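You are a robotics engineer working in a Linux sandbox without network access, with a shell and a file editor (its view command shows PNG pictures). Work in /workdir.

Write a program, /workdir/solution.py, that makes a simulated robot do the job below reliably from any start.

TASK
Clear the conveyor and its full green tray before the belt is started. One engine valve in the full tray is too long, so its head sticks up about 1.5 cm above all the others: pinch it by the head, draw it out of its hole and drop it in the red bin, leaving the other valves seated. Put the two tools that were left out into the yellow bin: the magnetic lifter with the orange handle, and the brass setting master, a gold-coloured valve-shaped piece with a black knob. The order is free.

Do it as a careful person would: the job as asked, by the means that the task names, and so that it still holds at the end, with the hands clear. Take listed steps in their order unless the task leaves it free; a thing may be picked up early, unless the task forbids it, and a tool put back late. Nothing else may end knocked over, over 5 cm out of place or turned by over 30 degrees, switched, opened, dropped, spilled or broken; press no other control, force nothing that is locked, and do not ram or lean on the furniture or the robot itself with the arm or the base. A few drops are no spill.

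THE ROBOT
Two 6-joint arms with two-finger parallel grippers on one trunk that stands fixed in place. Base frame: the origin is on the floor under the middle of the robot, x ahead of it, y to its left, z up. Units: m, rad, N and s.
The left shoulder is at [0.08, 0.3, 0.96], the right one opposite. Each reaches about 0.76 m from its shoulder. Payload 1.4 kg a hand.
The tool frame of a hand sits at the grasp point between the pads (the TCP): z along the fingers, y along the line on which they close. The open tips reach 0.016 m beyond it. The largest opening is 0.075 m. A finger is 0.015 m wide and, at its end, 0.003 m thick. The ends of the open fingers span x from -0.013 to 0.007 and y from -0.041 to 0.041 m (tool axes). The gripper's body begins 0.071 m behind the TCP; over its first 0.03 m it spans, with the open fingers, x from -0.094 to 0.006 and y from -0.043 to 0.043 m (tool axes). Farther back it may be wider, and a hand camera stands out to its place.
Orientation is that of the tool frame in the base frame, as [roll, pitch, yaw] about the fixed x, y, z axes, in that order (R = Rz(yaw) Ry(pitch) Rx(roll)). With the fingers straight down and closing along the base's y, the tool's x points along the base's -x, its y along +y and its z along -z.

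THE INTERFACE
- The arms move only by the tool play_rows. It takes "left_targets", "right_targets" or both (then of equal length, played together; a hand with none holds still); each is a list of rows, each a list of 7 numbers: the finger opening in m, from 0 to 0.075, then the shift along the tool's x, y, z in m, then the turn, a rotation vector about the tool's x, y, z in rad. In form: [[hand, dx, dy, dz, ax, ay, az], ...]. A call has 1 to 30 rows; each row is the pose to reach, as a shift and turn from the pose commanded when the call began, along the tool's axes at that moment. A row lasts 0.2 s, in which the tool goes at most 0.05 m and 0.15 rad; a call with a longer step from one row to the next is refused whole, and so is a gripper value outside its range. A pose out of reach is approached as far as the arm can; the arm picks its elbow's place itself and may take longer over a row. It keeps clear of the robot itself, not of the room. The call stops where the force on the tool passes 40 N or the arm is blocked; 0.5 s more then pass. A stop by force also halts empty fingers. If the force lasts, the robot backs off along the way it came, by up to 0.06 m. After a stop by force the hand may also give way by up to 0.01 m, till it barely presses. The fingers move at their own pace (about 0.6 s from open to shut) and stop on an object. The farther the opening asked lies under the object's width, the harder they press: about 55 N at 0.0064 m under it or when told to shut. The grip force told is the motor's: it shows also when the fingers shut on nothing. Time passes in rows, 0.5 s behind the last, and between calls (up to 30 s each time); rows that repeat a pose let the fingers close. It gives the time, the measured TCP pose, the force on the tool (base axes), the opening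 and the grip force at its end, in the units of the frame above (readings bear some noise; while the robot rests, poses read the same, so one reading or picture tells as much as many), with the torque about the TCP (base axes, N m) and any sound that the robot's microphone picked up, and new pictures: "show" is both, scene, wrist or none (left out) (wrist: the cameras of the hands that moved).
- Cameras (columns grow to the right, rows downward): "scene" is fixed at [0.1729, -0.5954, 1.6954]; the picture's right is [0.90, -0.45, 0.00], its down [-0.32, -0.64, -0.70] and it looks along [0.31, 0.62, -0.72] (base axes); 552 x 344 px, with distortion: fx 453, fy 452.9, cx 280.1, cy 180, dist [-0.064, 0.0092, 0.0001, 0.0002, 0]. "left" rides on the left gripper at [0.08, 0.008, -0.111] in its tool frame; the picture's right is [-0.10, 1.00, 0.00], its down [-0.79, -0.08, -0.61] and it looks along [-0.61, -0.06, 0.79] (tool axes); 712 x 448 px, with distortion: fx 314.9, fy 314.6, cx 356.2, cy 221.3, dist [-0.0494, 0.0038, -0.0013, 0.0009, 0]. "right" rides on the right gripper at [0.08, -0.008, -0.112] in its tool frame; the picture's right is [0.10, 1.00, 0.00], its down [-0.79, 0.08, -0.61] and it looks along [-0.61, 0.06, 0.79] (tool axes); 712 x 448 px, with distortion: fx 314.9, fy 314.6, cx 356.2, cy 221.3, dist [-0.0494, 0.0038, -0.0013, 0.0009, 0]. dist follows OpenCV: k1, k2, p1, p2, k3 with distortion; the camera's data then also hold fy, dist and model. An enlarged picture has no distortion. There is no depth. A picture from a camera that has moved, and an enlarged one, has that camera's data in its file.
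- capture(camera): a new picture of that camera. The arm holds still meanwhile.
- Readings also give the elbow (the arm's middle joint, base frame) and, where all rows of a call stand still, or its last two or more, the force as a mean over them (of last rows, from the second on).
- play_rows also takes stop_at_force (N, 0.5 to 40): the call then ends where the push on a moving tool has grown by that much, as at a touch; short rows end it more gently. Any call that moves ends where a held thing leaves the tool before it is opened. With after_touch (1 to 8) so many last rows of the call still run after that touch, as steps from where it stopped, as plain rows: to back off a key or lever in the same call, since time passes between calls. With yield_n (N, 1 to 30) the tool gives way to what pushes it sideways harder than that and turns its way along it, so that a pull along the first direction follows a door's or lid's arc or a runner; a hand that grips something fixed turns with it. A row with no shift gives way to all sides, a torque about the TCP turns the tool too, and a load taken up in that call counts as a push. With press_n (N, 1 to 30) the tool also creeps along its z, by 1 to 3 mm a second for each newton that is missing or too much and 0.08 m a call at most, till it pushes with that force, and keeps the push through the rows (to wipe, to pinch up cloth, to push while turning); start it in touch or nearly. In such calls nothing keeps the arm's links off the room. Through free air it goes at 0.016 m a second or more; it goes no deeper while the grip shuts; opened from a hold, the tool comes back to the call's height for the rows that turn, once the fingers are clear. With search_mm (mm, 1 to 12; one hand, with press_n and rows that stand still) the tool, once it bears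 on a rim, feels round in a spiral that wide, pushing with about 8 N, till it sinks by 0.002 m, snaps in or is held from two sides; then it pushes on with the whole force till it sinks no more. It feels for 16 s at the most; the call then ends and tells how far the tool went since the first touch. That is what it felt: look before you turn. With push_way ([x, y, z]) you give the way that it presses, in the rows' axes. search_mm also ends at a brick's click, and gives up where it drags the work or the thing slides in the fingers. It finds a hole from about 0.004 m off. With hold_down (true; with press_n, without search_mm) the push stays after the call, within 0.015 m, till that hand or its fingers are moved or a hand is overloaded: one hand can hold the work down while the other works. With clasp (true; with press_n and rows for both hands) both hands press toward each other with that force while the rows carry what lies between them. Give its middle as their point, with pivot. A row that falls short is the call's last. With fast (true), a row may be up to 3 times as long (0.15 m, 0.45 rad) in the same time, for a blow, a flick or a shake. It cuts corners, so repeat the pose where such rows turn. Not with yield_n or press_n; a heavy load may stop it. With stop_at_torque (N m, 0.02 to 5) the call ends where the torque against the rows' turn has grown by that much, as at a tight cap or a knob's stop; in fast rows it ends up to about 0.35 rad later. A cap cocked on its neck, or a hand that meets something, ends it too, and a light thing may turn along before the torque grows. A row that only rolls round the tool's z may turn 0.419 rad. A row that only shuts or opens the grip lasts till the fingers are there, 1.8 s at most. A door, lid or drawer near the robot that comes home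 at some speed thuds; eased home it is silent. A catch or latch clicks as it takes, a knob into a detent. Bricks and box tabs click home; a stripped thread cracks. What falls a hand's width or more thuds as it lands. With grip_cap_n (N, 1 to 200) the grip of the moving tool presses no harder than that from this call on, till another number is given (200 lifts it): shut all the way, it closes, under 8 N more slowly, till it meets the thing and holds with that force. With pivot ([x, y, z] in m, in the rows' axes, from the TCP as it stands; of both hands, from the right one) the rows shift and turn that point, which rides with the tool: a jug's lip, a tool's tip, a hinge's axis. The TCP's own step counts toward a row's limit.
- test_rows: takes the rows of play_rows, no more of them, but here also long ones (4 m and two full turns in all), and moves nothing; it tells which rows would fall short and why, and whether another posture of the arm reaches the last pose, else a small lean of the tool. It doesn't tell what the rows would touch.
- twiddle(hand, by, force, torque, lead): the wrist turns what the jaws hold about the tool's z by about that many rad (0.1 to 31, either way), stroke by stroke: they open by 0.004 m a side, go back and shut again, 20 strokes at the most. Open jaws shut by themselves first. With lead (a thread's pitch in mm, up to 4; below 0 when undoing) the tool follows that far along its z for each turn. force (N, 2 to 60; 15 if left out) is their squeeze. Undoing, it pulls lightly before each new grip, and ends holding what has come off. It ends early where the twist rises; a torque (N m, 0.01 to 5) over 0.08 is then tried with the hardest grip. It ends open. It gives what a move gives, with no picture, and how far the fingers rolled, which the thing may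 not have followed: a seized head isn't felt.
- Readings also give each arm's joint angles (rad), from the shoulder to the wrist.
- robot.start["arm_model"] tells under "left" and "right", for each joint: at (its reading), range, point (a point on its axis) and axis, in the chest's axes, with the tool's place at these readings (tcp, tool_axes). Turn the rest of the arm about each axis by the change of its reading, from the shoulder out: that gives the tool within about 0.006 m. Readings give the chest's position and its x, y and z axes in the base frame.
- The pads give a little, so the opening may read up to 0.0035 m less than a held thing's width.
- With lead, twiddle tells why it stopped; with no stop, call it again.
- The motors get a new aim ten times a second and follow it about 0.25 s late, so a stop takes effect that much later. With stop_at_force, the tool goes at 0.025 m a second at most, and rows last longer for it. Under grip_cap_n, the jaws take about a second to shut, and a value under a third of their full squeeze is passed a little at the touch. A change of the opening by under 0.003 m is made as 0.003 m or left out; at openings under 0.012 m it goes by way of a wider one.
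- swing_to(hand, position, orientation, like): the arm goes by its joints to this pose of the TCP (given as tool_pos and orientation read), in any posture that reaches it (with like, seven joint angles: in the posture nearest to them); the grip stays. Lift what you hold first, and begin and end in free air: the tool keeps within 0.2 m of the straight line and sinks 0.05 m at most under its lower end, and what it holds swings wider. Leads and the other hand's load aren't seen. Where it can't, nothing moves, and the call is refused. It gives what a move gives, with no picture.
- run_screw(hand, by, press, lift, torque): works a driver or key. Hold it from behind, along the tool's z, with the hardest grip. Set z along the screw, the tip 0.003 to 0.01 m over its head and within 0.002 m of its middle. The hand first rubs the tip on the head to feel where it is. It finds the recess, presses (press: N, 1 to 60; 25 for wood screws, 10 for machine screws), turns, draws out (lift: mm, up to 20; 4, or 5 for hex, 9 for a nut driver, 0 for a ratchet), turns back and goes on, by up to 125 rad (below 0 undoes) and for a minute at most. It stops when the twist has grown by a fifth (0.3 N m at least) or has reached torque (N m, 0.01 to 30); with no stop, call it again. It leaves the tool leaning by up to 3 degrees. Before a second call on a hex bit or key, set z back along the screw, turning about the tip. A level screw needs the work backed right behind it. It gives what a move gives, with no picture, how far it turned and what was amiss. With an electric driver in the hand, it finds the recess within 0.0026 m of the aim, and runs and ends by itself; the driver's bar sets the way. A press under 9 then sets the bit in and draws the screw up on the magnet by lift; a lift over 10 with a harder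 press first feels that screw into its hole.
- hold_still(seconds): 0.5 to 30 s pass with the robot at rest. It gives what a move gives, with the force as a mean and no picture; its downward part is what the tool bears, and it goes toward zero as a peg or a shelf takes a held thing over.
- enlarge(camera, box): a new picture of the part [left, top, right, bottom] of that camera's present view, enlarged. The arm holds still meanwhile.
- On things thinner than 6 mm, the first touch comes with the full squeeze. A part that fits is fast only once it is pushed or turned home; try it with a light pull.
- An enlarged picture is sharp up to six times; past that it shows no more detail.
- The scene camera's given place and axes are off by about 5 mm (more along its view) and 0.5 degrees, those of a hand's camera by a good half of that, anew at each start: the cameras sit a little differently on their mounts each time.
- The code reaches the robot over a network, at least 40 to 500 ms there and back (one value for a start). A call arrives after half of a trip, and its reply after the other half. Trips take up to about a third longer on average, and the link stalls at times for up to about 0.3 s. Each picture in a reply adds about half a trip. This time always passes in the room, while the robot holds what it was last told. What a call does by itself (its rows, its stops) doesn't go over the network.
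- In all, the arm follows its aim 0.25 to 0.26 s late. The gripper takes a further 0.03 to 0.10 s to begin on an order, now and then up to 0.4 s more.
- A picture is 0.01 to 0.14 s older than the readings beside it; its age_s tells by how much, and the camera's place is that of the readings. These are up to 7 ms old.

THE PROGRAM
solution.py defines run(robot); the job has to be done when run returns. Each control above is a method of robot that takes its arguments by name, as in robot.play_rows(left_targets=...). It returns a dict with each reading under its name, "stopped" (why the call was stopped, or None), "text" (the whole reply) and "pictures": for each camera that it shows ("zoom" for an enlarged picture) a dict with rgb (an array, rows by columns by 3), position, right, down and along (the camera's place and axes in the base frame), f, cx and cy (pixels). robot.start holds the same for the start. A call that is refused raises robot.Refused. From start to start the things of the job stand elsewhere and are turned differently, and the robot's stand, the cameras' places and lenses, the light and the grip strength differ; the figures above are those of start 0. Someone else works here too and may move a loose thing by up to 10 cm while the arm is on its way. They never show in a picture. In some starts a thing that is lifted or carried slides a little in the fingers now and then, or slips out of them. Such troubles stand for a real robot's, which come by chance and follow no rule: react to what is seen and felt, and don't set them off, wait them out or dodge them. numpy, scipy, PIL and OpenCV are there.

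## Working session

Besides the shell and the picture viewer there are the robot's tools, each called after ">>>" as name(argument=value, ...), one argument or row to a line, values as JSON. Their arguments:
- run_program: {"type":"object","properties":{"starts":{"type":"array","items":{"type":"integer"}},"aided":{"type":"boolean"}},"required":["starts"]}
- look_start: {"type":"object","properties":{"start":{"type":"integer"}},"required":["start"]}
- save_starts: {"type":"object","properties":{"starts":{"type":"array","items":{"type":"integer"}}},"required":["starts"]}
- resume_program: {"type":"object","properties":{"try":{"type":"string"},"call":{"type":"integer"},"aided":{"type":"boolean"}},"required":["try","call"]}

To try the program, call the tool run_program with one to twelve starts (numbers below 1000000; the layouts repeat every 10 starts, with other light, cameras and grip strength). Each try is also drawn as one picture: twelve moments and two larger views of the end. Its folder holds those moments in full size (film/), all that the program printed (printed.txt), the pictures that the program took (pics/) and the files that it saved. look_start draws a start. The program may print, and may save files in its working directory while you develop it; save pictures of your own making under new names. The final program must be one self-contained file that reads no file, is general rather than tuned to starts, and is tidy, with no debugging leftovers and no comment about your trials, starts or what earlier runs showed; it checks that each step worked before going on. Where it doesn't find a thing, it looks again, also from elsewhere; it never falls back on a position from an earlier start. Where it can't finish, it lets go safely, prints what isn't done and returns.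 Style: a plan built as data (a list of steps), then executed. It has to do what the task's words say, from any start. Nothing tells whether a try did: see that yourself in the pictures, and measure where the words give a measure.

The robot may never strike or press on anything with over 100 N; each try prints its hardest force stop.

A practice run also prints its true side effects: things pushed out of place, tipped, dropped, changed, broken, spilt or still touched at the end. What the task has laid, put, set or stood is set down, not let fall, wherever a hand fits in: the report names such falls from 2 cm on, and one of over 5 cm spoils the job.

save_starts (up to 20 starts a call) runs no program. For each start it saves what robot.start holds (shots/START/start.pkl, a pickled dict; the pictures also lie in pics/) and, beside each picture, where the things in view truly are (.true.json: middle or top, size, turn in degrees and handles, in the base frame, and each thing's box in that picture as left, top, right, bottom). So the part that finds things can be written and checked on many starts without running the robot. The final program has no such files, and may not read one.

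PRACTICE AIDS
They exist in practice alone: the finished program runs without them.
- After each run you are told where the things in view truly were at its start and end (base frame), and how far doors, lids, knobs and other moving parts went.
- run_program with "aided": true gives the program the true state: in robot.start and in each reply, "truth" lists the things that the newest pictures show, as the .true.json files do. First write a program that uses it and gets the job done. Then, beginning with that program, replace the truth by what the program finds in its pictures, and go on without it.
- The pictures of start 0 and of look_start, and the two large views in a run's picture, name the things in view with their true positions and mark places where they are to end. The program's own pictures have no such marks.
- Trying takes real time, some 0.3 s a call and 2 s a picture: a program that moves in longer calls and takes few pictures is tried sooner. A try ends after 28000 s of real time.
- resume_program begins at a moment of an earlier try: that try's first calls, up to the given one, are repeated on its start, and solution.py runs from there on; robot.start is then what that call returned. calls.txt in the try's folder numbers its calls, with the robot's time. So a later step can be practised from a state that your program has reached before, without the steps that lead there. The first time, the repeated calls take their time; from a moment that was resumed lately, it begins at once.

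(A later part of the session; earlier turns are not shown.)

```bash
cd /workdir; ls -la . src dev runs; cat src/a_head.py
```

```text
.:
total 40
drwxr-xr-x  8 agent agent 4096 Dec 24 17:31 .
drwxr-xr-x 22 root  root  4096 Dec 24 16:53 ..
drwxr-xr-x  2 agent agent 4096 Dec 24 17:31 dev
drwxr-xr-x  2 agent agent 4096 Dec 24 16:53 pics
drwxr-xr-x 14 agent agent 4096 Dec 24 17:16 runs
drwxr-xr-x 22 agent agent 4096 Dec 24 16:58 shots
-rw-r--r--  1 agent agent 4963 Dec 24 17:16 solution.py
drwxr-xr-x  2 agent agent 4096 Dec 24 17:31 src
drwxr-xr-x  3 agent agent 4096 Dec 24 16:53 start0

dev:
total 140
drwxr-xr-x 2 agent agent  4096 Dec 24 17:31 .
drwxr-xr-x 8 agent agent  4096 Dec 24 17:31 ..
-rw-r--r-- 1 agent agent 25611 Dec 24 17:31 _sol.py
-rw-r--r-- 1 agent agent  1566 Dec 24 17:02 base.py
-rw-r--r-- 1 agent agent  2034 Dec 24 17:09 base2.py
-rw-r--r-- 1 agent agent 42672 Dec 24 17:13 cal.pkl
-rw-r--r-- 1 agent agent  2869 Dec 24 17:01 kin.py
-rw-r--r-- 1 agent agent  1785 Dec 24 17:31 lib.py
-rw-r--r-- 1 agent agent   863 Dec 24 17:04 mont.py
-rw-r--r-- 1 agent agent   583 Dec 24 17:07 t1.py
-rw-r--r-- 1 agent agent   843 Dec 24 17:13 t2.py
-rw-r--r-- 1 agent agent  1199 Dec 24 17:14 t3.py
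-rw-r--r-- 1 agent agent  3765 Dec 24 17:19 t4.py
-rw-r--r-- 1 agent agent  1107 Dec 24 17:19 t5.py
-rw-r--r-- 1 agent agent  2386 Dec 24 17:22 t6.py
-rw-r--r-- 1 agent agent  1361 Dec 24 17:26 t7.py
-rw-r--r-- 1 agent agent  1261 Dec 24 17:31 t8.py
-rw-r--r-- 1 agent agent  7860 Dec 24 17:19 vis.py

runs:
total 56
drwxr-xr-x 14 agent agent 4096 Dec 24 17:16 .
drwxr-xr-x  8 agent agent 4096 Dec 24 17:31 ..
drwxr-xr-x  3 agent agent 4096 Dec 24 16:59 002_start3
drwxr-xr-x  4 agent agent 4096 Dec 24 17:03 003_start8
drwxr-xr-x  4 agent agent 4096 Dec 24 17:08 004_start2
drwxr-xr-x  4 agent agent 4096 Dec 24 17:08 004_start3
drwxr-xr-x  4 agent agent 4096 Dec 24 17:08 004_start8
drwxr-xr-x  4 agent agent 4096 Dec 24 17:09 005_start2
drwxr-xr-x  4 agent agent 4096 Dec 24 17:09 005_start3
drwxr-xr-x  4 agent agent 4096 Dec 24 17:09 005_start8
drwxr-xr-x  4 agent agent 4096 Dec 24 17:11 006_start2
drwxr-xr-x  4 agent agent 4096 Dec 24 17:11 006_start3
drwxr-xr-x  4 agent agent 4096 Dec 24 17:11 006_start8
drwxr-xr-x  4 agent agent 4096 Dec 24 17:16 007_start8

src:
total 36
drwxr-xr-x 2 agent agent  4096 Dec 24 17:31 .
drwxr-xr-x 8 agent agent  4096 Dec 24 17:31 ..
-rw-r--r-- 1 agent agent  8176 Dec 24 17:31 a_head.py
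-rw-r--r-- 1 agent agent 17435 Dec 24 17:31 b_vision.py
"""Clear the conveyor: the two tools go into the yellow bin, the long valve into the red bin.

The joint readings are off by several degrees, so each hand first calibrates itself: its camera
against its own fingers, and its joints against the lattice of valve heads in the tray. Things are
found by fitting their shapes to pictures, poses are chosen by a small collision-checked search,
and every step is checked by sight or by the grip before the next one begins.
"""
import copy
from dataclasses import dataclass
from functools import cached_property

import cv2
import numpy as np
from scipy import ndimage
from scipy.optimize import least_squares
from scipy.spatial import cKDTree
from scipy.spatial.transform import Rotation

# ---------------------------------------------------------------- shapes (m)

BELT_Z = 0.805                        # top of the conveyor's bed
HEADS_Z = 0.922                       # top of the seated valves' heads
HEAD_RADIUS = 0.014
HEAD_RISE = 0.014                     # how far the long valve stands out
HEAD_SPACING = 0.03312                # to the nearest heads, along the tray's diagonals
HEADS_SPAN = np.array([0.350, 0.4465])   # between the outermost heads, across and along the belt
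TRAY_HALF = np.array([0.197, 0.247])
BIN_RIM = np.array([0.080, 0.0525])   # half length and half width
BIN_BASE = np.array([0.074, 0.0465])
BIN_FLOOR_Z, BIN_RIM_Z = BELT_Z + 0.003, BELT_Z + 0.060
# Strips along the conveyor: distance from its middle line, half width, top.
STRIPS = [(-0.140, 0.020, 0.820), (0.140, 0.020, 0.820),      # chains
          (-0.220, 0.012, 0.870), (0.220, 0.012, 0.870),      # guide rails
          (0.440, 0.200, 1.020)]                              # controls and fixtures behind it

# Edges of a finger that its camera sees: tool x, distance behind the pad's face, tool z.
FINGER_EDGES = np.array([[[7.0, 1.7, 13.2], [7.5, 6.4, -14.5]], [[7.5, 6.4, -14.5], [9.1, 18.9, -46.4]],
                         [[-6.5, 0.0, 15.7], [-18.0, 0.0, 2.5]], [[-18.0, 0.0, 2.5], [-38.3, 1.0, -23.2]]]) / 1000
# Its front and back outline from the tip up: tool x, thickness, tool z.
FINGER_OUTLINE = np.array([[[5, 2.5, 16], [7, 6.5, -14], [8, 19, -46], [8, 27, -68]],
                           [[-6.5, 2.5, 16], [-38, 6, -23], [-64, 9, -48], [-90, 12, -68]]]) / 1000
WIDE_OPEN = 0.075
UP = np.array([0.0, 0.0, 1.0])


@dataclass(frozen=True)
class Rod:
    """A long round thing. Each part is (start, end, first radius, last radius, colour), from its tip."""
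    name: str
    parts: tuple
    grip_span: tuple                  # where along it the fingers may close
    grip_width: float
    rest_height: float                # of its middle, and its slope, when it lies on a flat
    rest_slope: float

    @property
    def length(self):
        return self.parts[-1][1]

    @cached_property
    def stations(self):
        """Places along the axis (from the middle), with the radius and the colour there."""
        places, radii, colours = [], [], []
        for start, end, first, last, colour in self.parts:
            count = max(2, round((end - start) / 0.005))
            t = (np.arange(count) + 0.5) / count
            places += list(start + t * (end - start) - self.length / 2)
            radii += list(first + t * (last - first))
            colours += [colour] * count
        return np.array(places), np.array(radii), np.array(colours)

    def balls(self, middle, axis):
        """Centres and radii of balls that fill the thing."""
        places, radii, _ = self.stations
        places = np.clip(places, 0.4 * radii - self.length / 2, self.length / 2 - 0.4 * radii)
        return middle[..., None, :] + places[:, None] * axis[..., None, :], radii


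RED, ORANGE, GOLD, GREY = range(4)    # colour classes; the yellow bin counts as gold
LIFTER = Rod("magnetic lifter", ((0, .012, .009, .009, GREY), (.012, .040, .004, .004, GREY),
                                 (.040, .125, .0098, .0098, ORANGE)), (.055, .075), .018, .009, 0.0)
MASTER = Rod("brass setting master", ((0, .092, .0028, .0028, GOLD), (.092, .101, .003, .014, GOLD),
                                      (.101, .103, .014, .014, GOLD), (.103, .122, .006, .006, GREY)),
             (.055, .080), .0056, .0095, 0.108)
VALVE = Rod("long valve", ((0, .099, .0028, .0028, GREY), (.099, .108, .003, .014, GREY),
                           (.108, .110, .014, .014, GREY)), (.055, .085), .0056, .0085, 0.102)
BIN_COLOURS = {"red": RED, "yellow": GOLD}


class Setback(Exception):
    """A step did not work out; it may be tried again."""


# ---------------------------------------------------------------- geometry

def unit(v):
    return v / np.maximum(np.linalg.norm(v, axis=-1, keepdims=True), 1e-9)


def dot(a, b):
    return (a * b).sum(-1)


def ramp(x, zero, one):
    return np.clip((x - zero) / (one - zero), 0, 1)


def turn(axis, angle):
    vectors = np.asarray(axis, float) * np.asarray(angle, float)[..., None]
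    return Rotation.from_rotvec(vectors.reshape(-1, 3)).as_matrix().reshape(vectors.shape + (3,))


def apply(R, v):
    return (R @ np.asarray(v, float)[..., None])[..., 0]


def inverse(R):
    return np.swapaxes(R, -1, -2)


def rotation_vector(R):
    return Rotation.from_matrix(R).as_rotvec()


def angle_about(axis, a, b):
    return np.arctan2(dot(axis, np.cross(a, b)), dot(a, b) - dot(a, axis) * dot(b, axis))


def direction(yaw, slope=0.0):
    yaw, slope = np.broadcast_arrays(yaw, slope)
    return np.stack([np.cos(yaw) * np.cos(slope), np.sin(yaw) * np.cos(slope), np.sin(slope)], -1)


def frame(x, towards_z):
    """Axes with the given x, whose z is as near as it can be to towards_z."""
    y = unit(np.cross(towards_z, x))
    return np.stack([np.broadcast_to(x, y.shape), y, np.cross(x, y)], -1)


def leaning(heading, lean, spin=0.0):
    """Tool axes: fingers down, then leant towards the heading and spun about their own line."""
    return turn(UP, heading) @ turn([0, 1, 0], np.pi - np.asarray(lean)) @ turn(UP, spin)


def to_local(points, origin, yaw):
    return (points[..., :2] - origin[:2]) @ turn(UP, yaw)[:2, :2]


def combinations(*values):
    return np.stack(np.meshgrid(*values, indexing="ij"), -1).reshape(-1, len(values))


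def flat_grid(low, high, z, step):
    xs, ys = np.arange(low[0], high[0], step), np.arange(low[1], high[1], step)
    return combinations(xs, ys, [z]).reshape(len(xs), len(ys), 3)


def search(cost, seeds, spread, rounds=8, batch=300):
    """Minimise cost over rows of parameters, by shrinking random steps from the best rows so far."""
    random = np.random.default_rng(0)
    rows = np.array(seeds, float, ndmin=2)
    costs = np.concatenate([cost(part) for part in np.array_split(rows, 1 + len(rows) // 1000)])
    for k in range(rounds):
        best = np.argsort(costs)[:max(4, 24 - 4 * k)]
        steps = random.normal(size=(batch, rows.shape[1])) * random.uniform(0.2, 1, (batch, 1))
        tried = rows[random.choice(best, batch)] + steps * spread * 0.75 ** k
        rows, costs = np.vstack([rows[best], tried]), np.concatenate([costs[best], cost(tried)])
    return rows[costs.argmin()], costs.min()


def finger_points(opening):
    """Points along both fingers' edges, in tool axes."""
    edges = np.concatenate([np.linspace(a, b, 5, endpoint=False)
                            for line in FINGER_OUTLINE for a, b in zip(line, line[1:])] + [FINGER_OUTLINE[:, -1]])
    finger = np.vstack([edges * [1, 0, 1], edges]) + [0, opening / 2, 0]
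    return finger, finger * [1, -1, 1]


def hand_balls(opening):
    """Centres (tool axes) and radii of balls on the fingers, the gripper's body, the wrist and the camera."""
    groups = [(np.vstack(finger_points(opening)), 0.0),
              (combinations(np.linspace(-0.086, 0.0, 7), [-0.038, 0.038], [-0.080]), 0.009),
              (combinations([-0.086, 0.0], np.linspace(-0.025, 0.025, 5), [-0.080]), 0.009),
              (np.array([[-0.044, 0, -0.115]]), 0.040), (np.array([[-0.044, 0, -0.175]]), 0.060),
              (np.array([[0.080, 0, -0.115], [0.045, 0, -0.130]]), 0.022)]
    return np.vstack([g for g, _ in groups]), np.concatenate([np.full(len(g), r) for g, r in groups])
```

```bash
cd /workdir; cat src/b_vision.py
```

```text
# ---------------------------------------------------------------- pictures

class View:
    """A picture with its camera. Pixels that show the hand itself are blind."""

    def __init__(self, picture):
        self.rgb = np.asarray(picture["rgb"], np.float32)
        self.size = np.array(self.rgb.shape[1::-1])
        self.position = np.array(picture["position"], float)
        axes = np.column_stack([picture["right"], picture["down"], picture["along"]])
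        self.axes = Rotation.from_matrix(axes).as_matrix()
        self.focal = np.array([picture["f"], picture.get("fy", picture["f"])])
        self.centre = np.array([picture["cx"], picture["cy"]])
        self.dist = np.array(picture.get("dist", np.zeros(5)), float)
        self.blind = np.zeros(self.rgb.shape[:2], np.uint8)

    def placed(self, position, axes):
        view = copy.copy(self)
        view.position, view.axes = position, axes
        return view

    def distort(self, n):
        k1, k2, p1, p2, k3 = self.dist
        x, y = np.clip(n[..., 0], -2, 2), np.clip(n[..., 1], -2, 2)
        r2 = x * x + y * y
        k = 1 + r2 * (k1 + r2 * (k2 + r2 * k3))
        return np.stack([x * k + 2 * p1 * x * y + p2 * (r2 + 2 * x * x),
                         y * k + p1 * (r2 + 2 * y * y) + 2 * p2 * x * y], -1)

    def project(self, points):
        c = (points - self.position) @ self.axes
        return self.distort(c[..., :2] / np.maximum(c[..., 2:], 1e-3)) * self.focal + self.centre

    def on_plane(self, pixels, z):
        n = target = (pixels - self.centre) / self.focal
        for _ in range(8):
            n = n + target - self.distort(n)
        rays = np.concatenate([n, np.ones_like(n[..., :1])], -1) @ self.axes.T
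        return self.position + rays * (z - self.position[2]) / np.minimum(rays[..., 2:], -1e-3)

    def sample(self, image, points):
        """The image's values at the points; NaN where they are not seen."""
        pixels = self.project(points).reshape(-1, 2).astype(np.float32)
        rows = np.resize(pixels, (1 + len(pixels) // 1024, 1024, 2))
        values = cv2.remap(image, rows, None, cv2.INTER_LINEAR, borderValue=(np.nan,) * 4)
        return values.reshape((-1,) + image.shape[2:])[:len(pixels)].reshape(points.shape[:-1] + image.shape[2:])

    def sees(self, points, elevation=0.0):
        steep = unit(self.position - points)[..., 2] > np.sin(np.radians(elevation))
        return steep & np.isfinite(self.sample(self.green, points))

    @cached_property
    def smooth(self):
        return np.where(self.blind[..., None] > 0, np.float32("nan"), cv2.GaussianBlur(self.rgb, (0, 0), 0.8))

    @cached_property
    def green(self):
        r, g, b = np.moveaxis(self.smooth, -1, 0)
        return (g - (r + b) / 2) / (g + 12)

    @cached_property
    def tone(self):
        return np.sqrt(self.smooth + 4)

    @cached_property
    def classes(self):
        """How far each pixel is red, orange, gold and grey."""
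        r, g, b = np.moveaxis(self.smooth, -1, 0)
        strength, hue = (r - b) / (r + 10), (g - b) / np.maximum(r - b, 1)
        vivid = ramp(strength, 0.36, 0.54)
        return np.stack([ramp(strength, 0.28, 0.42) * ramp(hue, 0.32, 0.22),
                         vivid * ramp(hue, 0.20, 0.28) * ramp(hue, 0.54, 0.46),
                         vivid * ramp(hue, 0.40, 0.50) * ramp(hue, 1.35, 1.10),
                         ramp(strength, 0.55, 0.35) * ramp(self.green, 0.35, 0.22)], -1)


def camera_offset(shots):
    """How far a hand's camera sits off its stated place, from (view in tool axes, opening) pairs."""
    lines = []
    for view, opening in shots:
        tone = cv2.GaussianBlur(np.sqrt(view.rgb + 4), (0, 0), 1.0)
        gx, gy = cv2.Sobel(tone, -1, 1, 0) / 8, cv2.Sobel(tone, -1, 0, 1) / 8
        for side in (-1, 1):
            for a, b in FINGER_EDGES:
                points = (np.linspace(a, b, 12) + [0, opening / 2, 0]) * [1, side, 1]
                ends = view.project(points[[0, -1]])
                dx, dy = unit(ends[1] - ends[0]).tolist()
                edge = np.linalg.norm(gx * dy - gy * dx, axis=2) - np.linalg.norm(gx * dx + gy * dy, axis=2)
                lines.append((view, points, np.maximum(edge, 0) / (np.abs(edge) + 0.5)))
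    offset = np.zeros(3)
    for step, counts in ((0.001, (8, 8, 8)), (0.0003, (4, 4, 4))):
        steps = combinations(*(np.arange(-n, n + 1) for n in counts)) * [step, step, 2.5 * step]
        tried = offset + steps @ shots[0][0].axes.T
        fit = sum(np.nansum(view.sample(edge, points - tried[:, None]), 1) for view, points, edge in lines)
        offset = tried[fit.argmax()]
    return offset


# ---------------------------------------------------------------- the tray's lattice of heads

@dataclass
class Lattice:
    """The holes of the tray: one of them, and the yaw of the tray's short side."""
    origin: np.ndarray
    yaw: float

    @property
    def steps(self):
        return HEAD_SPACING * direction(self.yaw + np.pi / 4 + np.array([0, np.pi / 2]))

    def nearest(self, points):
        return self.origin + np.round((points - self.origin) @ self.steps.T / HEAD_SPACING ** 2) @ self.steps

    def in_view(self, view, elevation):
        middle = self.nearest(np.clip(view.on_plane(view.size / 2, HEADS_Z), self.origin - 0.2, self.origin + 0.2))
        holes = middle + combinations(np.arange(-18, 19), np.arange(-18, 19)) @ self.steps
        return holes[view.sees(holes, elevation)]


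def head_blobs(view):
    """Rough middles of the round, non-green patches of a head's size."""
    grid = flat_grid((0.2, -0.9), (0.95, 0.6), HEADS_Z, 0.001)
    seen = view.sees(grid, 20)
    green = np.nan_to_num(view.sample(view.green, grid))
    level = cv2.blur(cv2.dilate(cv2.blur(green, (3, 3)), np.ones((35, 35))), (15, 15))
    metal = (green < 0.5 * level) | (level < 0.12) | ~seen
    depth = cv2.GaussianBlur(cv2.distanceTransform(metal.astype(np.uint8), cv2.DIST_L2, 5), (0, 0), 2)
    peaks = (depth == cv2.dilate(depth, np.ones((21, 21)))) & (depth > 7) & (depth < 17)
    return grid[peaks & (cv2.erode(seen.astype(np.uint8), np.ones((15, 15))) > 0)]


def largest_lattice(points):
    """The largest set of points that is a square lattice seen in perspective, and their places in it."""
    best = np.zeros(0, int), np.zeros((0, 2))
    flat, tried = points[:, :2].copy(), np.zeros(len(points), bool)
    for seed in range(len(points) if len(points) > 8 else 0):
        distances, around = cKDTree(flat).query(flat[seed], 5)
        arms = flat[around[1:]] - flat[seed]
        order = np.argsort(np.arctan2(arms[:, 1], arms[:, 0]))
        lopsided = np.abs(arms[order[:2]] + arms[order[2:]]).max() > 0.008
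        if tried[seed] or lopsided or distances[1] < 0.022 or distances[4] > 0.045:
            continue
        members, places = np.r_[seed, around[1:][order]], np.array([[0., 0], [1, 0], [0, 1], [-1, 0], [0, -1]])
        for _ in range(12):
            if len(members) > 8:
                mapping = cv2.findHomography(flat[members], places)[0]
            else:
                affine = np.linalg.lstsq(np.c_[flat[members], np.ones(len(members))], places, rcond=None)[0]
                mapping = np.vstack([affine.T, [0, 0, 1]])
            if mapping is None:
                break
            mapped = cv2.perspectiveTransform(flat[None], mapping)[0]
            whole = np.round(mapped)
            fits = (np.linalg.norm(mapped - whole, axis=1) < 0.16) & (cKDTree(places).query(whole)[0] < 2.1)
            if fits.sum() <= len(members):
                break
            members, places = np.flatnonzero(fits), whole[fits]
        tried[members] = True
        if len(members) > len(best[0]):
            best = members, places
    return best


def head_middles(view, holes, reach=0.004):
    """Fit a circle to the outline of the head over each hole: the middles, and which were found."""
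    outward = direction(np.linspace(0, 2 * np.pi, 36, endpoint=False))
    radii = HEAD_RADIUS + np.arange(-reach, reach, 0.0004)
    profiles = view.sample(view.green, holes[:, None, None] + outward[:, None] * radii[:, None])
    middles, found = holes.copy(), np.zeros(len(holes), bool)
    for k, profile in enumerate(profiles):
        seen = np.isfinite(profile).all(1)
        if seen.sum() < 24:
            continue
        tray, metal = np.percentile(profile[seen].max(1), 60), np.median(profile[seen, 0])
        first = (profile > (tray + metal) / 2).argmax(1)
        spokes = np.flatnonzero(seen & (first > 0))
        if tray - metal < 0.08 or len(spokes) < 18:
            continue
        before, after = profile[spokes, first[spokes] - 1], profile[spokes, first[spokes]]
        edge = radii[first[spokes] - 1] + 0.0004 * ((tray + metal) / 2 - before) / (after - before)
        terms, weights = np.c_[outward[spokes, :2], np.ones(len(spokes))], np.ones(len(spokes))
        for _ in range(5):
            circle = np.linalg.lstsq(terms * weights[:, None], edge * weights, rcond=None)[0]
            misfit = edge - terms @ circle
            weights = 1 / np.hypot(1, misfit / 0.0005)
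        found[k] = (np.abs(misfit) < 0.001).sum() >= 17 and abs(circle[2] - HEAD_RADIUS) < 0.002
        middles[k, :2] += circle[:2]
    return middles, found


def align(view, holes, pixels):
    """The view, placed so that the pixels look at the holes."""
    def moved(x):
        return view.placed(view.position + x[:3], Rotation.from_rotvec(x[3:]).as_matrix() @ view.axes)

    def misfit(x):
        return np.r_[(moved(x).on_plane(pixels, HEADS_Z) - holes)[:, :2].ravel() / 0.0005, x[:3] / 0.02, x[3:] / 0.1]

    return moved(least_squares(misfit, np.zeros(6), loss="soft_l1", x_scale=[0.01] * 3 + [0.05] * 3).x)


def lock_on_heads(view, lattice):
    """Place a nearly right view by the seated heads: the view and those heads, or None."""
    for reach in (0.005, 0.003):
        holes = lattice.in_view(view, 17)
        middles, found = head_middles(view, holes, reach)
        if found.sum() < 7:
            return None
        view = align(view, holes[found], view.project(middles[found]))
    return view, holes[found]


def discover_lattice(view):
    """Find the lattice with nothing known of it: the view, placed to suit, and the lattice, or None."""
    blobs = head_blobs(view)
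    members, places = largest_lattice(blobs)
    if len(members) < 10:
        return None
    heads, places = blobs[members], places - np.round(places.mean(0))
    diagonal = np.angle(np.vdot((places - places.mean(0)) @ [1, 1j], (heads - heads.mean(0)) @ [1, 1j, 0]))
    holes = places @ Lattice(None, diagonal - np.pi / 4).steps
    origin = (heads - holes).mean(0)
    return align(view, origin + holes, view.project(heads)), Lattice(origin, diagonal % (np.pi / 2) - np.pi / 4)


def hole_contents(view, holes):
    """Per hole: how much of the tray shows where a seated head would be, and where a raised one would.

    Both are near (0, 1) for a seated valve, (1, 0) for the long one and (1, 1) for an empty hole.
    """
    disc = flat_grid((-0.012, -0.012), (0.013, 0.013), 0, 0.002).reshape(-1, 3)
    disc = disc[np.linalg.norm(disc, axis=1) < HEAD_RADIUS - 0.0015]
    ring = 0.0225 * direction(np.linspace(0, 2 * np.pi, 48))
    seated = cKDTree(holes)
    contents = np.full((len(holes), 2), np.nan)
    for k, hole in enumerate(holes):
        raised = view.on_plane(view.project(hole + HEAD_RISE * UP + disc), HEADS_Z)
        near_rim = raised - 0.003 * unit((view.position - hole) * [1, 1, 0])
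        low = hole + disc[cKDTree(raised).query(hole + disc)[0] > 0.005]
        high = raised[np.minimum(seated.query(raised)[0], seated.query(near_rim)[0]) > HEAD_RADIUS + 0.0015]
        low, high, tray = (view.sample(view.green, points) for points in (low, high, hole + ring))
        if min(len(low), len(high)) >= 5 and np.isfinite(np.r_[low, high]).all() and np.isfinite(tray).mean() > 0.6:
            level = np.nanpercentile(tray, 85)
            if level > 0.2:
                contents[k] = ramp(low / level, 0.3, 0.6).mean(), ramp(high / level, 0.3, 0.6).mean()
    return contents


# ---------------------------------------------------------------- bins and rods

def bin_evidence(view, colour, poses, margin):
    """Per pose (x, y, yaw): how well each piece of a bin's outline shows; NaN where it is not seen."""
    long, short = np.linspace(-0.85, 0.85, 9), np.linspace(-0.75, 0.75, 7)
    places = np.vstack([combinations(long, [-1, 1], [0]), combinations([-1, 1], short, [0])])
    axes = turn(UP, poses[:, 2])[:, None]
    middle = np.c_[poses[:, :2], np.zeros(len(poses))][:, None]
    rim = middle + apply(axes, places * [*BIN_RIM, 0]) + BIN_RIM_Z * UP
    base = middle + apply(axes, places * [*BIN_BASE, 0]) + BELT_Z * UP
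    outward = apply(axes, np.trunc(places))
    wall_shows = dot(view.position - rim, outward - 0.1 * UP) > 0
    outline = np.where(wall_shows[..., None], base, rim)
    inside, outside = (view.sample(view.classes, outline + k * margin * outward)[..., colour] for k in (-1, 1))
    return inside * (1 - outside)


def fit_bin(views, colour, area):
    """The best pose of the bin within the area, the share of its outline seen, and how well that fits."""
    grid = flat_grid(*area, BIN_RIM_Z - 0.015, 0.01)
    cover = np.max([np.nan_to_num(view.sample(view.classes, grid)[..., colour]) for view in views], 0)
    seeds = grid[cv2.blur(cover, (5, 5)) > 0.3]
    if not len(seeds):
        return None, 0, 0
    poses = np.array([[x, y, yaw] for x, y, _ in seeds for yaw in np.radians(np.arange(0, 180, 15))])

    def evidence(poses, margin):
        return np.hstack([bin_evidence(view, colour, poses, margin) for view in views])

    for margins, spread in (((0.012, 0.005), 0.008), ((0.004, 0.002, 0.001), 0.003)):
        poses, _ = search(lambda rows: -sum(np.nansum(evidence(rows, m), 1) for m in margins),
                          poses, [spread, spread, 12 * spread], rounds=6, batch=150)
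    found = evidence(poses[None], 0.003)[0]
    seen = np.isfinite(found)
    return poses, seen.sum() / 32, found[seen].mean() if seen.any() else 0


def rod_evidence(view, rod, middle, axis):
    """Per pose: how well each piece of a rod's outline shows; NaN where it is not seen."""
    places, radii, colours = rod.stations
    ray = middle - view.position
    margin = max(0.0012, 1.6 * np.linalg.norm(ray, axis=1).mean() / view.focal[0])
    across = unit(np.cross(axis, ray))[:, None]
    centres = middle[:, None] + places[:, None] * axis[:, None]
    outline = [centres + side * radii[:, None] * across for side in (-1, 1)]
    outward = [np.broadcast_to(side * across, centres.shape) for side in (-1, 1)]
    for side, radius in ((-1, radii[0]), (1, radii[-1])):
        end = middle + side * rod.length / 2 * axis
        sight = unit(end - view.position)
        beyond = unit(side * axis - dot(side * axis, sight)[:, None] * sight)
        face = radius * np.abs(dot(axis, sight))[:, None] * beyond
        outline.append((end + face)[:, None] + np.array([[-0.3], [0], [0.3]]) * radius * across)
        outward.append(np.repeat(1.5 * beyond[:, None], 3, 1))
    outline, outward = np.concatenate(outline, 1), np.concatenate(outward, 1) * margin
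    colours = np.r_[colours, colours, [colours[0]] * 3, [colours[-1]] * 3]
    inside, outside = (view.sample(view.classes, outline + k * outward)[:, np.arange(len(colours)), colours]
                       for k in (-1, 1))
    step = np.linalg.norm(view.sample(view.tone, outline - outward) - view.sample(view.tone, outline + outward), axis=-1)
    return inside * (0.5 * (1 - outside) + (0.5 + 0.5 * outside) * ramp(step, 0.4, 2.4))


def rod_seeds(view, rod, area, support):
    """Poses (x, y, z, yaw, slope) of the rod lying on the support, wherever the picture has lines."""
    grid = flat_grid(*area, support + rod.rest_height, 0.001)
    tone = view.sample(view.tone, grid)
    gx, gy = np.nan_to_num(np.gradient(tone, axis=(0, 1)))
    twice = ((gx + 1j * gy) ** 2).sum(-1)
    twice = ndimage.gaussian_filter(twice / (np.abs(twice) + 0.1), 2 + 500 * rod.grip_width / 2)[::3, ::3]
    grid, colour = grid[::3, ::3], rod.stations[2][len(rod.stations[2]) // 2]
    weight = (np.abs(twice) * np.nan_to_num(view.sample(view.classes, grid)[..., colour])).ravel()
    best = np.argsort(-weight)[:min(2500, (weight > 0.04).sum())]
    places, yaws = grid.reshape(-1, 3)[best], np.angle(twice).ravel()[best] / 2
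    return np.vstack([np.c_[places, yaws + k * np.pi / 2, np.full(len(best), rod.rest_slope)] for k in (-1, 1)])


def fit_rod(views, rod, seeds, prior=None, spread=(0.004, 0.004, 0.0, 0.08, 0.0)):
    """The best pose near the seeds, the share of the outline that is seen, and how well that fits."""
    ray = seeds[:, :3].mean(0) - views[-1].position
    skew = np.eye(5)
    skew[2, :2] = ray[:2] / ray[2]    # a change of height slides the rod along the line of sight

    def evidence(poses):
        axis = direction(poses[:, 3], poses[:, 4])
        return np.stack([rod_evidence(view, rod, poses[:, :3], axis) for view in views], 1)

    def cost(rows):
        poses = rows @ skew
        return -np.nan_to_num(evidence(poses), nan=0.2).mean((1, 2)) + (prior(poses) if prior else 0)

    pose = search(cost, seeds @ np.linalg.inv(skew), spread, rounds=10)[0] @ skew
    found = evidence(pose[None])[0]
    seen = np.isfinite(found)
    return pose, seen.any(0).mean(), found[seen].mean() if seen.any() else 0
```

```bash
cd /workdir; cat dev/lib.py dev/kin.py dev/base2.py dev/t8.py dev/mont.py
```

```text
import glob, json, pickle, os, sys, time
_src=''.join(open(f).read() for f in sorted(glob.glob('/workdir/src/*.py')))
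open('/workdir/dev/_sol.py','w').write(_src)
from _sol import *
import _sol
np.set_printoptions(precision=3,suppress=True,linewidth=190)
def load(path):
    d=json.load(open(path.replace('.png','.json'))); d['rgb']=cv2.imread(path)[...,::-1]; return View(d)
def truth(s):
    T={}
    for c in ('scene','left','right'):
        for t in json.load(open(f'/workdir/shots/{s%10}/pics/000_{c}.true.json'))['things']: T[t['name']]=t
    return T
def show(v,gamma=0.7): return np.ascontiguousarray(((v.rgb/255.)**gamma*255).astype(np.uint8)[...,::-1])
def poly(im,v,P,col): cv2.polylines(im,[(v.project(np.asarray(P))*16).astype(np.int32)],False,col,1,cv2.LINE_AA,4)
def draw_rod(im,v,rod,pose,col=(255,0,255)):
    m,a=pose[:3],direction(pose[3],pose[4]); l=unit(np.cross(a,m-v.position))
    pts=[(s-rod.length/2,r) for s0,s1,r0,r1,_ in rod.parts for s,r in ((s0,r0),(s1,r1))]
    poly(im,v,[m+a*s+l*r for s,r in pts]+[m+a*s-l*r for s,r in pts[::-1]]+[m+a*pts[0][0]+l*pts[0][1]],col)
def draw_bin(im,v,pose,col=(255,255,0)):
    for h,z in ((BIN_RIM,BIN_RIM_Z),(BIN_BASE,BELT_Z)):
        c=np.array([[1,1],[1,-1],[-1,-1],[-1,1],[1,1]])*h; P=np.c_[c,np.zeros(5)]@turn(UP,pose[2]).T+[pose[0],pose[1],z]
        poly(im,v,np.concatenate([np.linspace(a,b,8) for a,b in zip(P,P[1:])]),col)
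def tile(ims,cols=2,out='/tmp/m.png',scale=1):
    H=max(i.shape[0] for i in ims); W=max(i.shape[1] for i in ims); M=np.zeros((H*((len(ims)+cols-1)//cols),W*cols,3),np.uint8)
    for k,i in enumerate(ims): M[(k//cols)*H:(k//cols)*H+i.shape[0],(k%cols)*W:(k%cols)*W+i.shape[1]]=i
    cv2.imwrite(out,M if scale==1 else cv2.resize(M,None,fx=scale,fy=scale,interpolation=cv2.INTER_AREA))
import numpy as np, pickle
from scipy.spatial.transform import Rotation as Rot
from scipy.optimize import least_squares
class Arm:
    def __init__(s, start, hand):
        m=start['arm_model'][hand]
        idx=[i for i in range(7) if np.linalg.norm(m['axis'][i])>0.5]
        s.idx=idx
        s.at=np.array(m['at'])[idx]; s.rng=np.array(m['range'])[idx]
        s.pt=np.array(m['point'])[idx]+np.array(start['chest position']); 
        s.ax=np.array(m['axis'])[idx]; s.ax/=np.linalg.norm(s.ax,axis=1)[:,None]
        s.tcp=np.array(m['tcp'])+np.array(start['chest position'])
        s.R=Rot.from_matrix(np.array(m['tool_axes']).T).as_matrix()
    def fk(s,q):
        R=np.eye(3); t=np.zeros(3); pts=[]; axs=[]
        for a,p,d in zip(s.ax,s.pt,q-s.at):
            pts.append(R@p+t); axs.append(R@a)
            Ri=Rot.from_rotvec(a*d).as_matrix()
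            t=t+R@(p-Ri@p); R=R@Ri
        return R@s.tcp+t, R@s.R, np.array(pts), np.array(axs)
    def ik(s,p,R,q0=None):
        q=s.at.copy() if q0 is None else q0.copy()
        for it in range(100):
            pp,RR,pts,axs=s.fk(q)
            e=np.r_[p-pp,0.2*Rot.from_matrix(R@RR.T).as_rotvec()]
            if np.linalg.norm(e)<1e-5: break
            J=np.vstack([np.cross(axs,pp-pts).T,0.2*axs.T])
            dq=J.T@np.linalg.solve(J@J.T+1e-4*np.eye(6),e)
            dq*=min(1,0.4/np.abs(dq).max())
            q=np.clip(q+dq,s.rng[:,0],s.rng[:,1])
        return q,np.linalg.norm(e)
def pose(heading,tilt,spin=0):
    # heading: azimuth toward which the fingers lean; tilt from vertical; spin about tool z
    D=np.diag([-1.,1,-1])
    return (Rot.from_euler('z',heading)*Rot.from_euler('y',-tilt)).as_matrix()@D@Rot.from_euler('z',spin).as_matrix()
if __name__=='__main__':
    np.set_printoptions(precision=3,suppress=True,linewidth=150)
    d=pickle.load(open('../shots/0/start.pkl','rb'))
    Rr=Arm(d,'right'); L=Arm(d,'left')
    rad=np.radians
    print('valve')
    for y in (-0.288,-0.188):
      for z in (0.935,1.0,1.06,1.1):
        for t in (20,30,35,40,45,50,60):
            q,e=Rr.ik(np.array([0.582,y,z]),pose(0,rad(t)))
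            if e<1e-3: print(y,z,t,q)
    print('red bin')
    for y in (0.079,0.179):
      for z in (0.86,0.93,1.05):
        for h in (45,70,90):
         for t in (0,15,30,45,60,75):
            q,e=Rr.ik(np.array([0.488,y,z]),pose(rad(h),rad(t)),np.array([0.8,1,0.8,0.8,1.57,0]))
            if e<1e-3: print(y,z,h,t,q); break
    print('left')
    for p in ([0.468,0.26,0.815],[0.468,0.36,0.815],[0.59,0.3,0.815],[0.59,0.4,0.815],[0.59,0.4,0.92],[0.616,0.062,0.83],[0.616,0.062,0.92],[0.61,0.18,0.83]):
        p=np.array(p); h=np.arctan2(p[1]-0.3,p[0]-0.06)
        for sp in (90,-90):
          for t in range(0,60,5):
            q,e=L.ik(p,pose(0,rad(t),rad(sp)),np.array([-h,1,0.8,0.8,1.57,rad(sp)*-1]))
            if e<1e-3: print(p,sp,t,q); break
LOG=[]
_f=open('out.txt','w')
import builtins
def print(*a): builtins.print(*a,file=_f,flush=True)
class H:
    def __init__(s,robot,name):
        s.r=robot; s.n=name; s.last=robot.start; s.arm=Arm(robot.start,name)
        s.p,s.R=s.meas(); s.open=0.075
    def meas(s):
        return np.array(s.last[s.n+'_tool_pos']),Rot.from_euler('xyz',s.last[s.n+'_orientation']).as_matrix()
    def q(s): return np.array(s.last[s.n+'_joint angles'])[s.arm.idx]
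    def go(s,p=None,R=None,open=None,show=None,step=0.04,tag='',hold=0,joint=False,**kw):
        p=s.p if p is None else np.array(p,float); R=s.R if R is None else R
        if open is not None: s.open=open
        q0,_=s.arm.ik(s.p,s.R,s.q()); q1,e=s.arm.ik(p,R,q0)
        if e>1e-3: print(tag,'unreachable',e); return None
        d=s.R.T@(p-s.p); w=Rot.from_matrix(s.R.T@R).as_rotvec()
        n=int(max(1,np.ceil(np.linalg.norm(d)/step),np.ceil(np.linalg.norm(w)/0.12)))
        if joint:
            n=min(30,int(n*1.3)+1); rows=[]
            for k in range(1,n+1):
                pk,Rk,_,_=s.arm.fk(q0+(q1-q0)*k/n)
                rows.append([s.open,*(s.R.T@(pk-s.p)),*Rot.from_matrix(s.R.T@Rk).as_rotvec()])
        else: rows=[[s.open,*(d*k/n),*(w*k/n)] for k in range(1,n+1)]
        rows+=[rows[-1]]*hold
        rows=[[float(x) for x in r] for r in rows]
        if show: kw['show']=show
        s.last=s.r.play_rows(**{s.n+'_targets':rows},**kw)
        s.p,s.R=p,R
        mp,mR=s.meas()
        print(tag,s.n,'cmd',np.round(p,4),'err mm',np.round((mp-p)*1000,1),'deg',np.round(np.degrees(Rot.from_matrix(mR@R.T).as_rotvec()),2),'F',s.last[s.n+'_contact_force'],'open',s.last[s.n+'_opening'],s.last[s.n+'_grasp_force'],'stop',s.last['stopped'],'t',s.last['clock'])
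        LOG.append((tag,s.n,p.copy(),R.copy(),s.last))
        if 'out of reach' in s.last['text'] or s.last['stopped']:
            print([l for l in s.last['text'].split('\n') if 'reach' in l]); s.p,s.R=mp,mR
        return s.last
def dump(): pickle.dump(LOG,open('log.pkl','wb'))
rad=np.radians
from lib import *
for run,st in (('006_start8',8),('006_start2',2),('006_start3',3)):
    LOG=pickle.load(open(f'../runs/{run}/log.pkl','rb')); T=truth(st); lv=np.array(T['long engine valve']['centre'])
    for tag,n,p,R,r in LOG[:17:2]+LOG[18:20]:
        v=View(r['pictures'][n]); t=np.array(r[n+'_tool_pos']); Rt=Rot=Rotation.from_euler('xyz',r[n+'_orientation']).as_matrix()
        for f in finger_points(0.075): cv2.fillConvexPoly(v.blind,cv2.convexHull(v.project(f@Rt.T+t).astype(np.int32)),1)
        v.blind[325:,140:600]=1; v.blind=cv2.dilate(v.blind,np.ones((15,15)))
        t0=time.time(); o=discover_lattice(v); t1=time.time()
        if o is None: print(st,tag,'no lattice'); continue
        w,lat=o; o=lock_on_heads(w,lat); t2=time.time()
        if o is None: print(st,tag,'no lock'); continue
        w,heads=o; holes=lat.in_view(w,17); holes=holes[cKDTree(heads).query(holes)[0]<0.07]; C=hole_contents(w,holes); t3=time.time()
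        sc=np.nan_to_num(C[:,0]-C[:,1],nan=-9); k=np.argsort(-sc)[:3]
        print(st,tag,len(heads),'n',np.isfinite(C[:,0]).sum(),'yaw',round(np.degrees(lat.yaw),1),'med',np.nanmedian(C,0).round(2),*[f'{(holes[i,:2]-lv[:2]).round(2)}{C[i].round(2)}' for i in k],'t',round(t1-t0,1),round(t2-t1,1),round(t3-t2,1))
import sys
from PIL import Image, ImageDraw
def mont(files,out='/tmp/m.png',cols=2,scale=1.0,gamma=1.0):
    ims=[Image.open(f).convert('RGB') for f in files]
    if gamma!=1: ims=[i.point(lambda v:int(255*(v/255)**gamma)) for i in ims]
    ims=[i.resize((int(i.width*scale),int(i.height*scale)),Image.LANCZOS) for i in ims]
    W=max(i.width for i in ims);H=max(i.height for i in ims)
    rows=(len(ims)+cols-1)//cols
    m=Image.new('RGB',(W*cols,H*rows))
    for k,i in enumerate(ims):
        m.paste(i,((k%cols)*W,(k//cols)*H)); ImageDraw.Draw(m).text(((k%cols)*W+3,(k//cols)*H+3),'/'.join(files[k].split('/')[-3:]).replace('pics/',''),fill=(255,255,0))
    m.save(out)
if __name__=='__main__':
    a=sys.argv[1:]
    kw={}
    while '=' in a[0]:
        k,v=a.pop(0).split('='); kw[k]=v if k=='out' else (int(v) if k=='cols' else float(v))
    mont(a,**kw)
```

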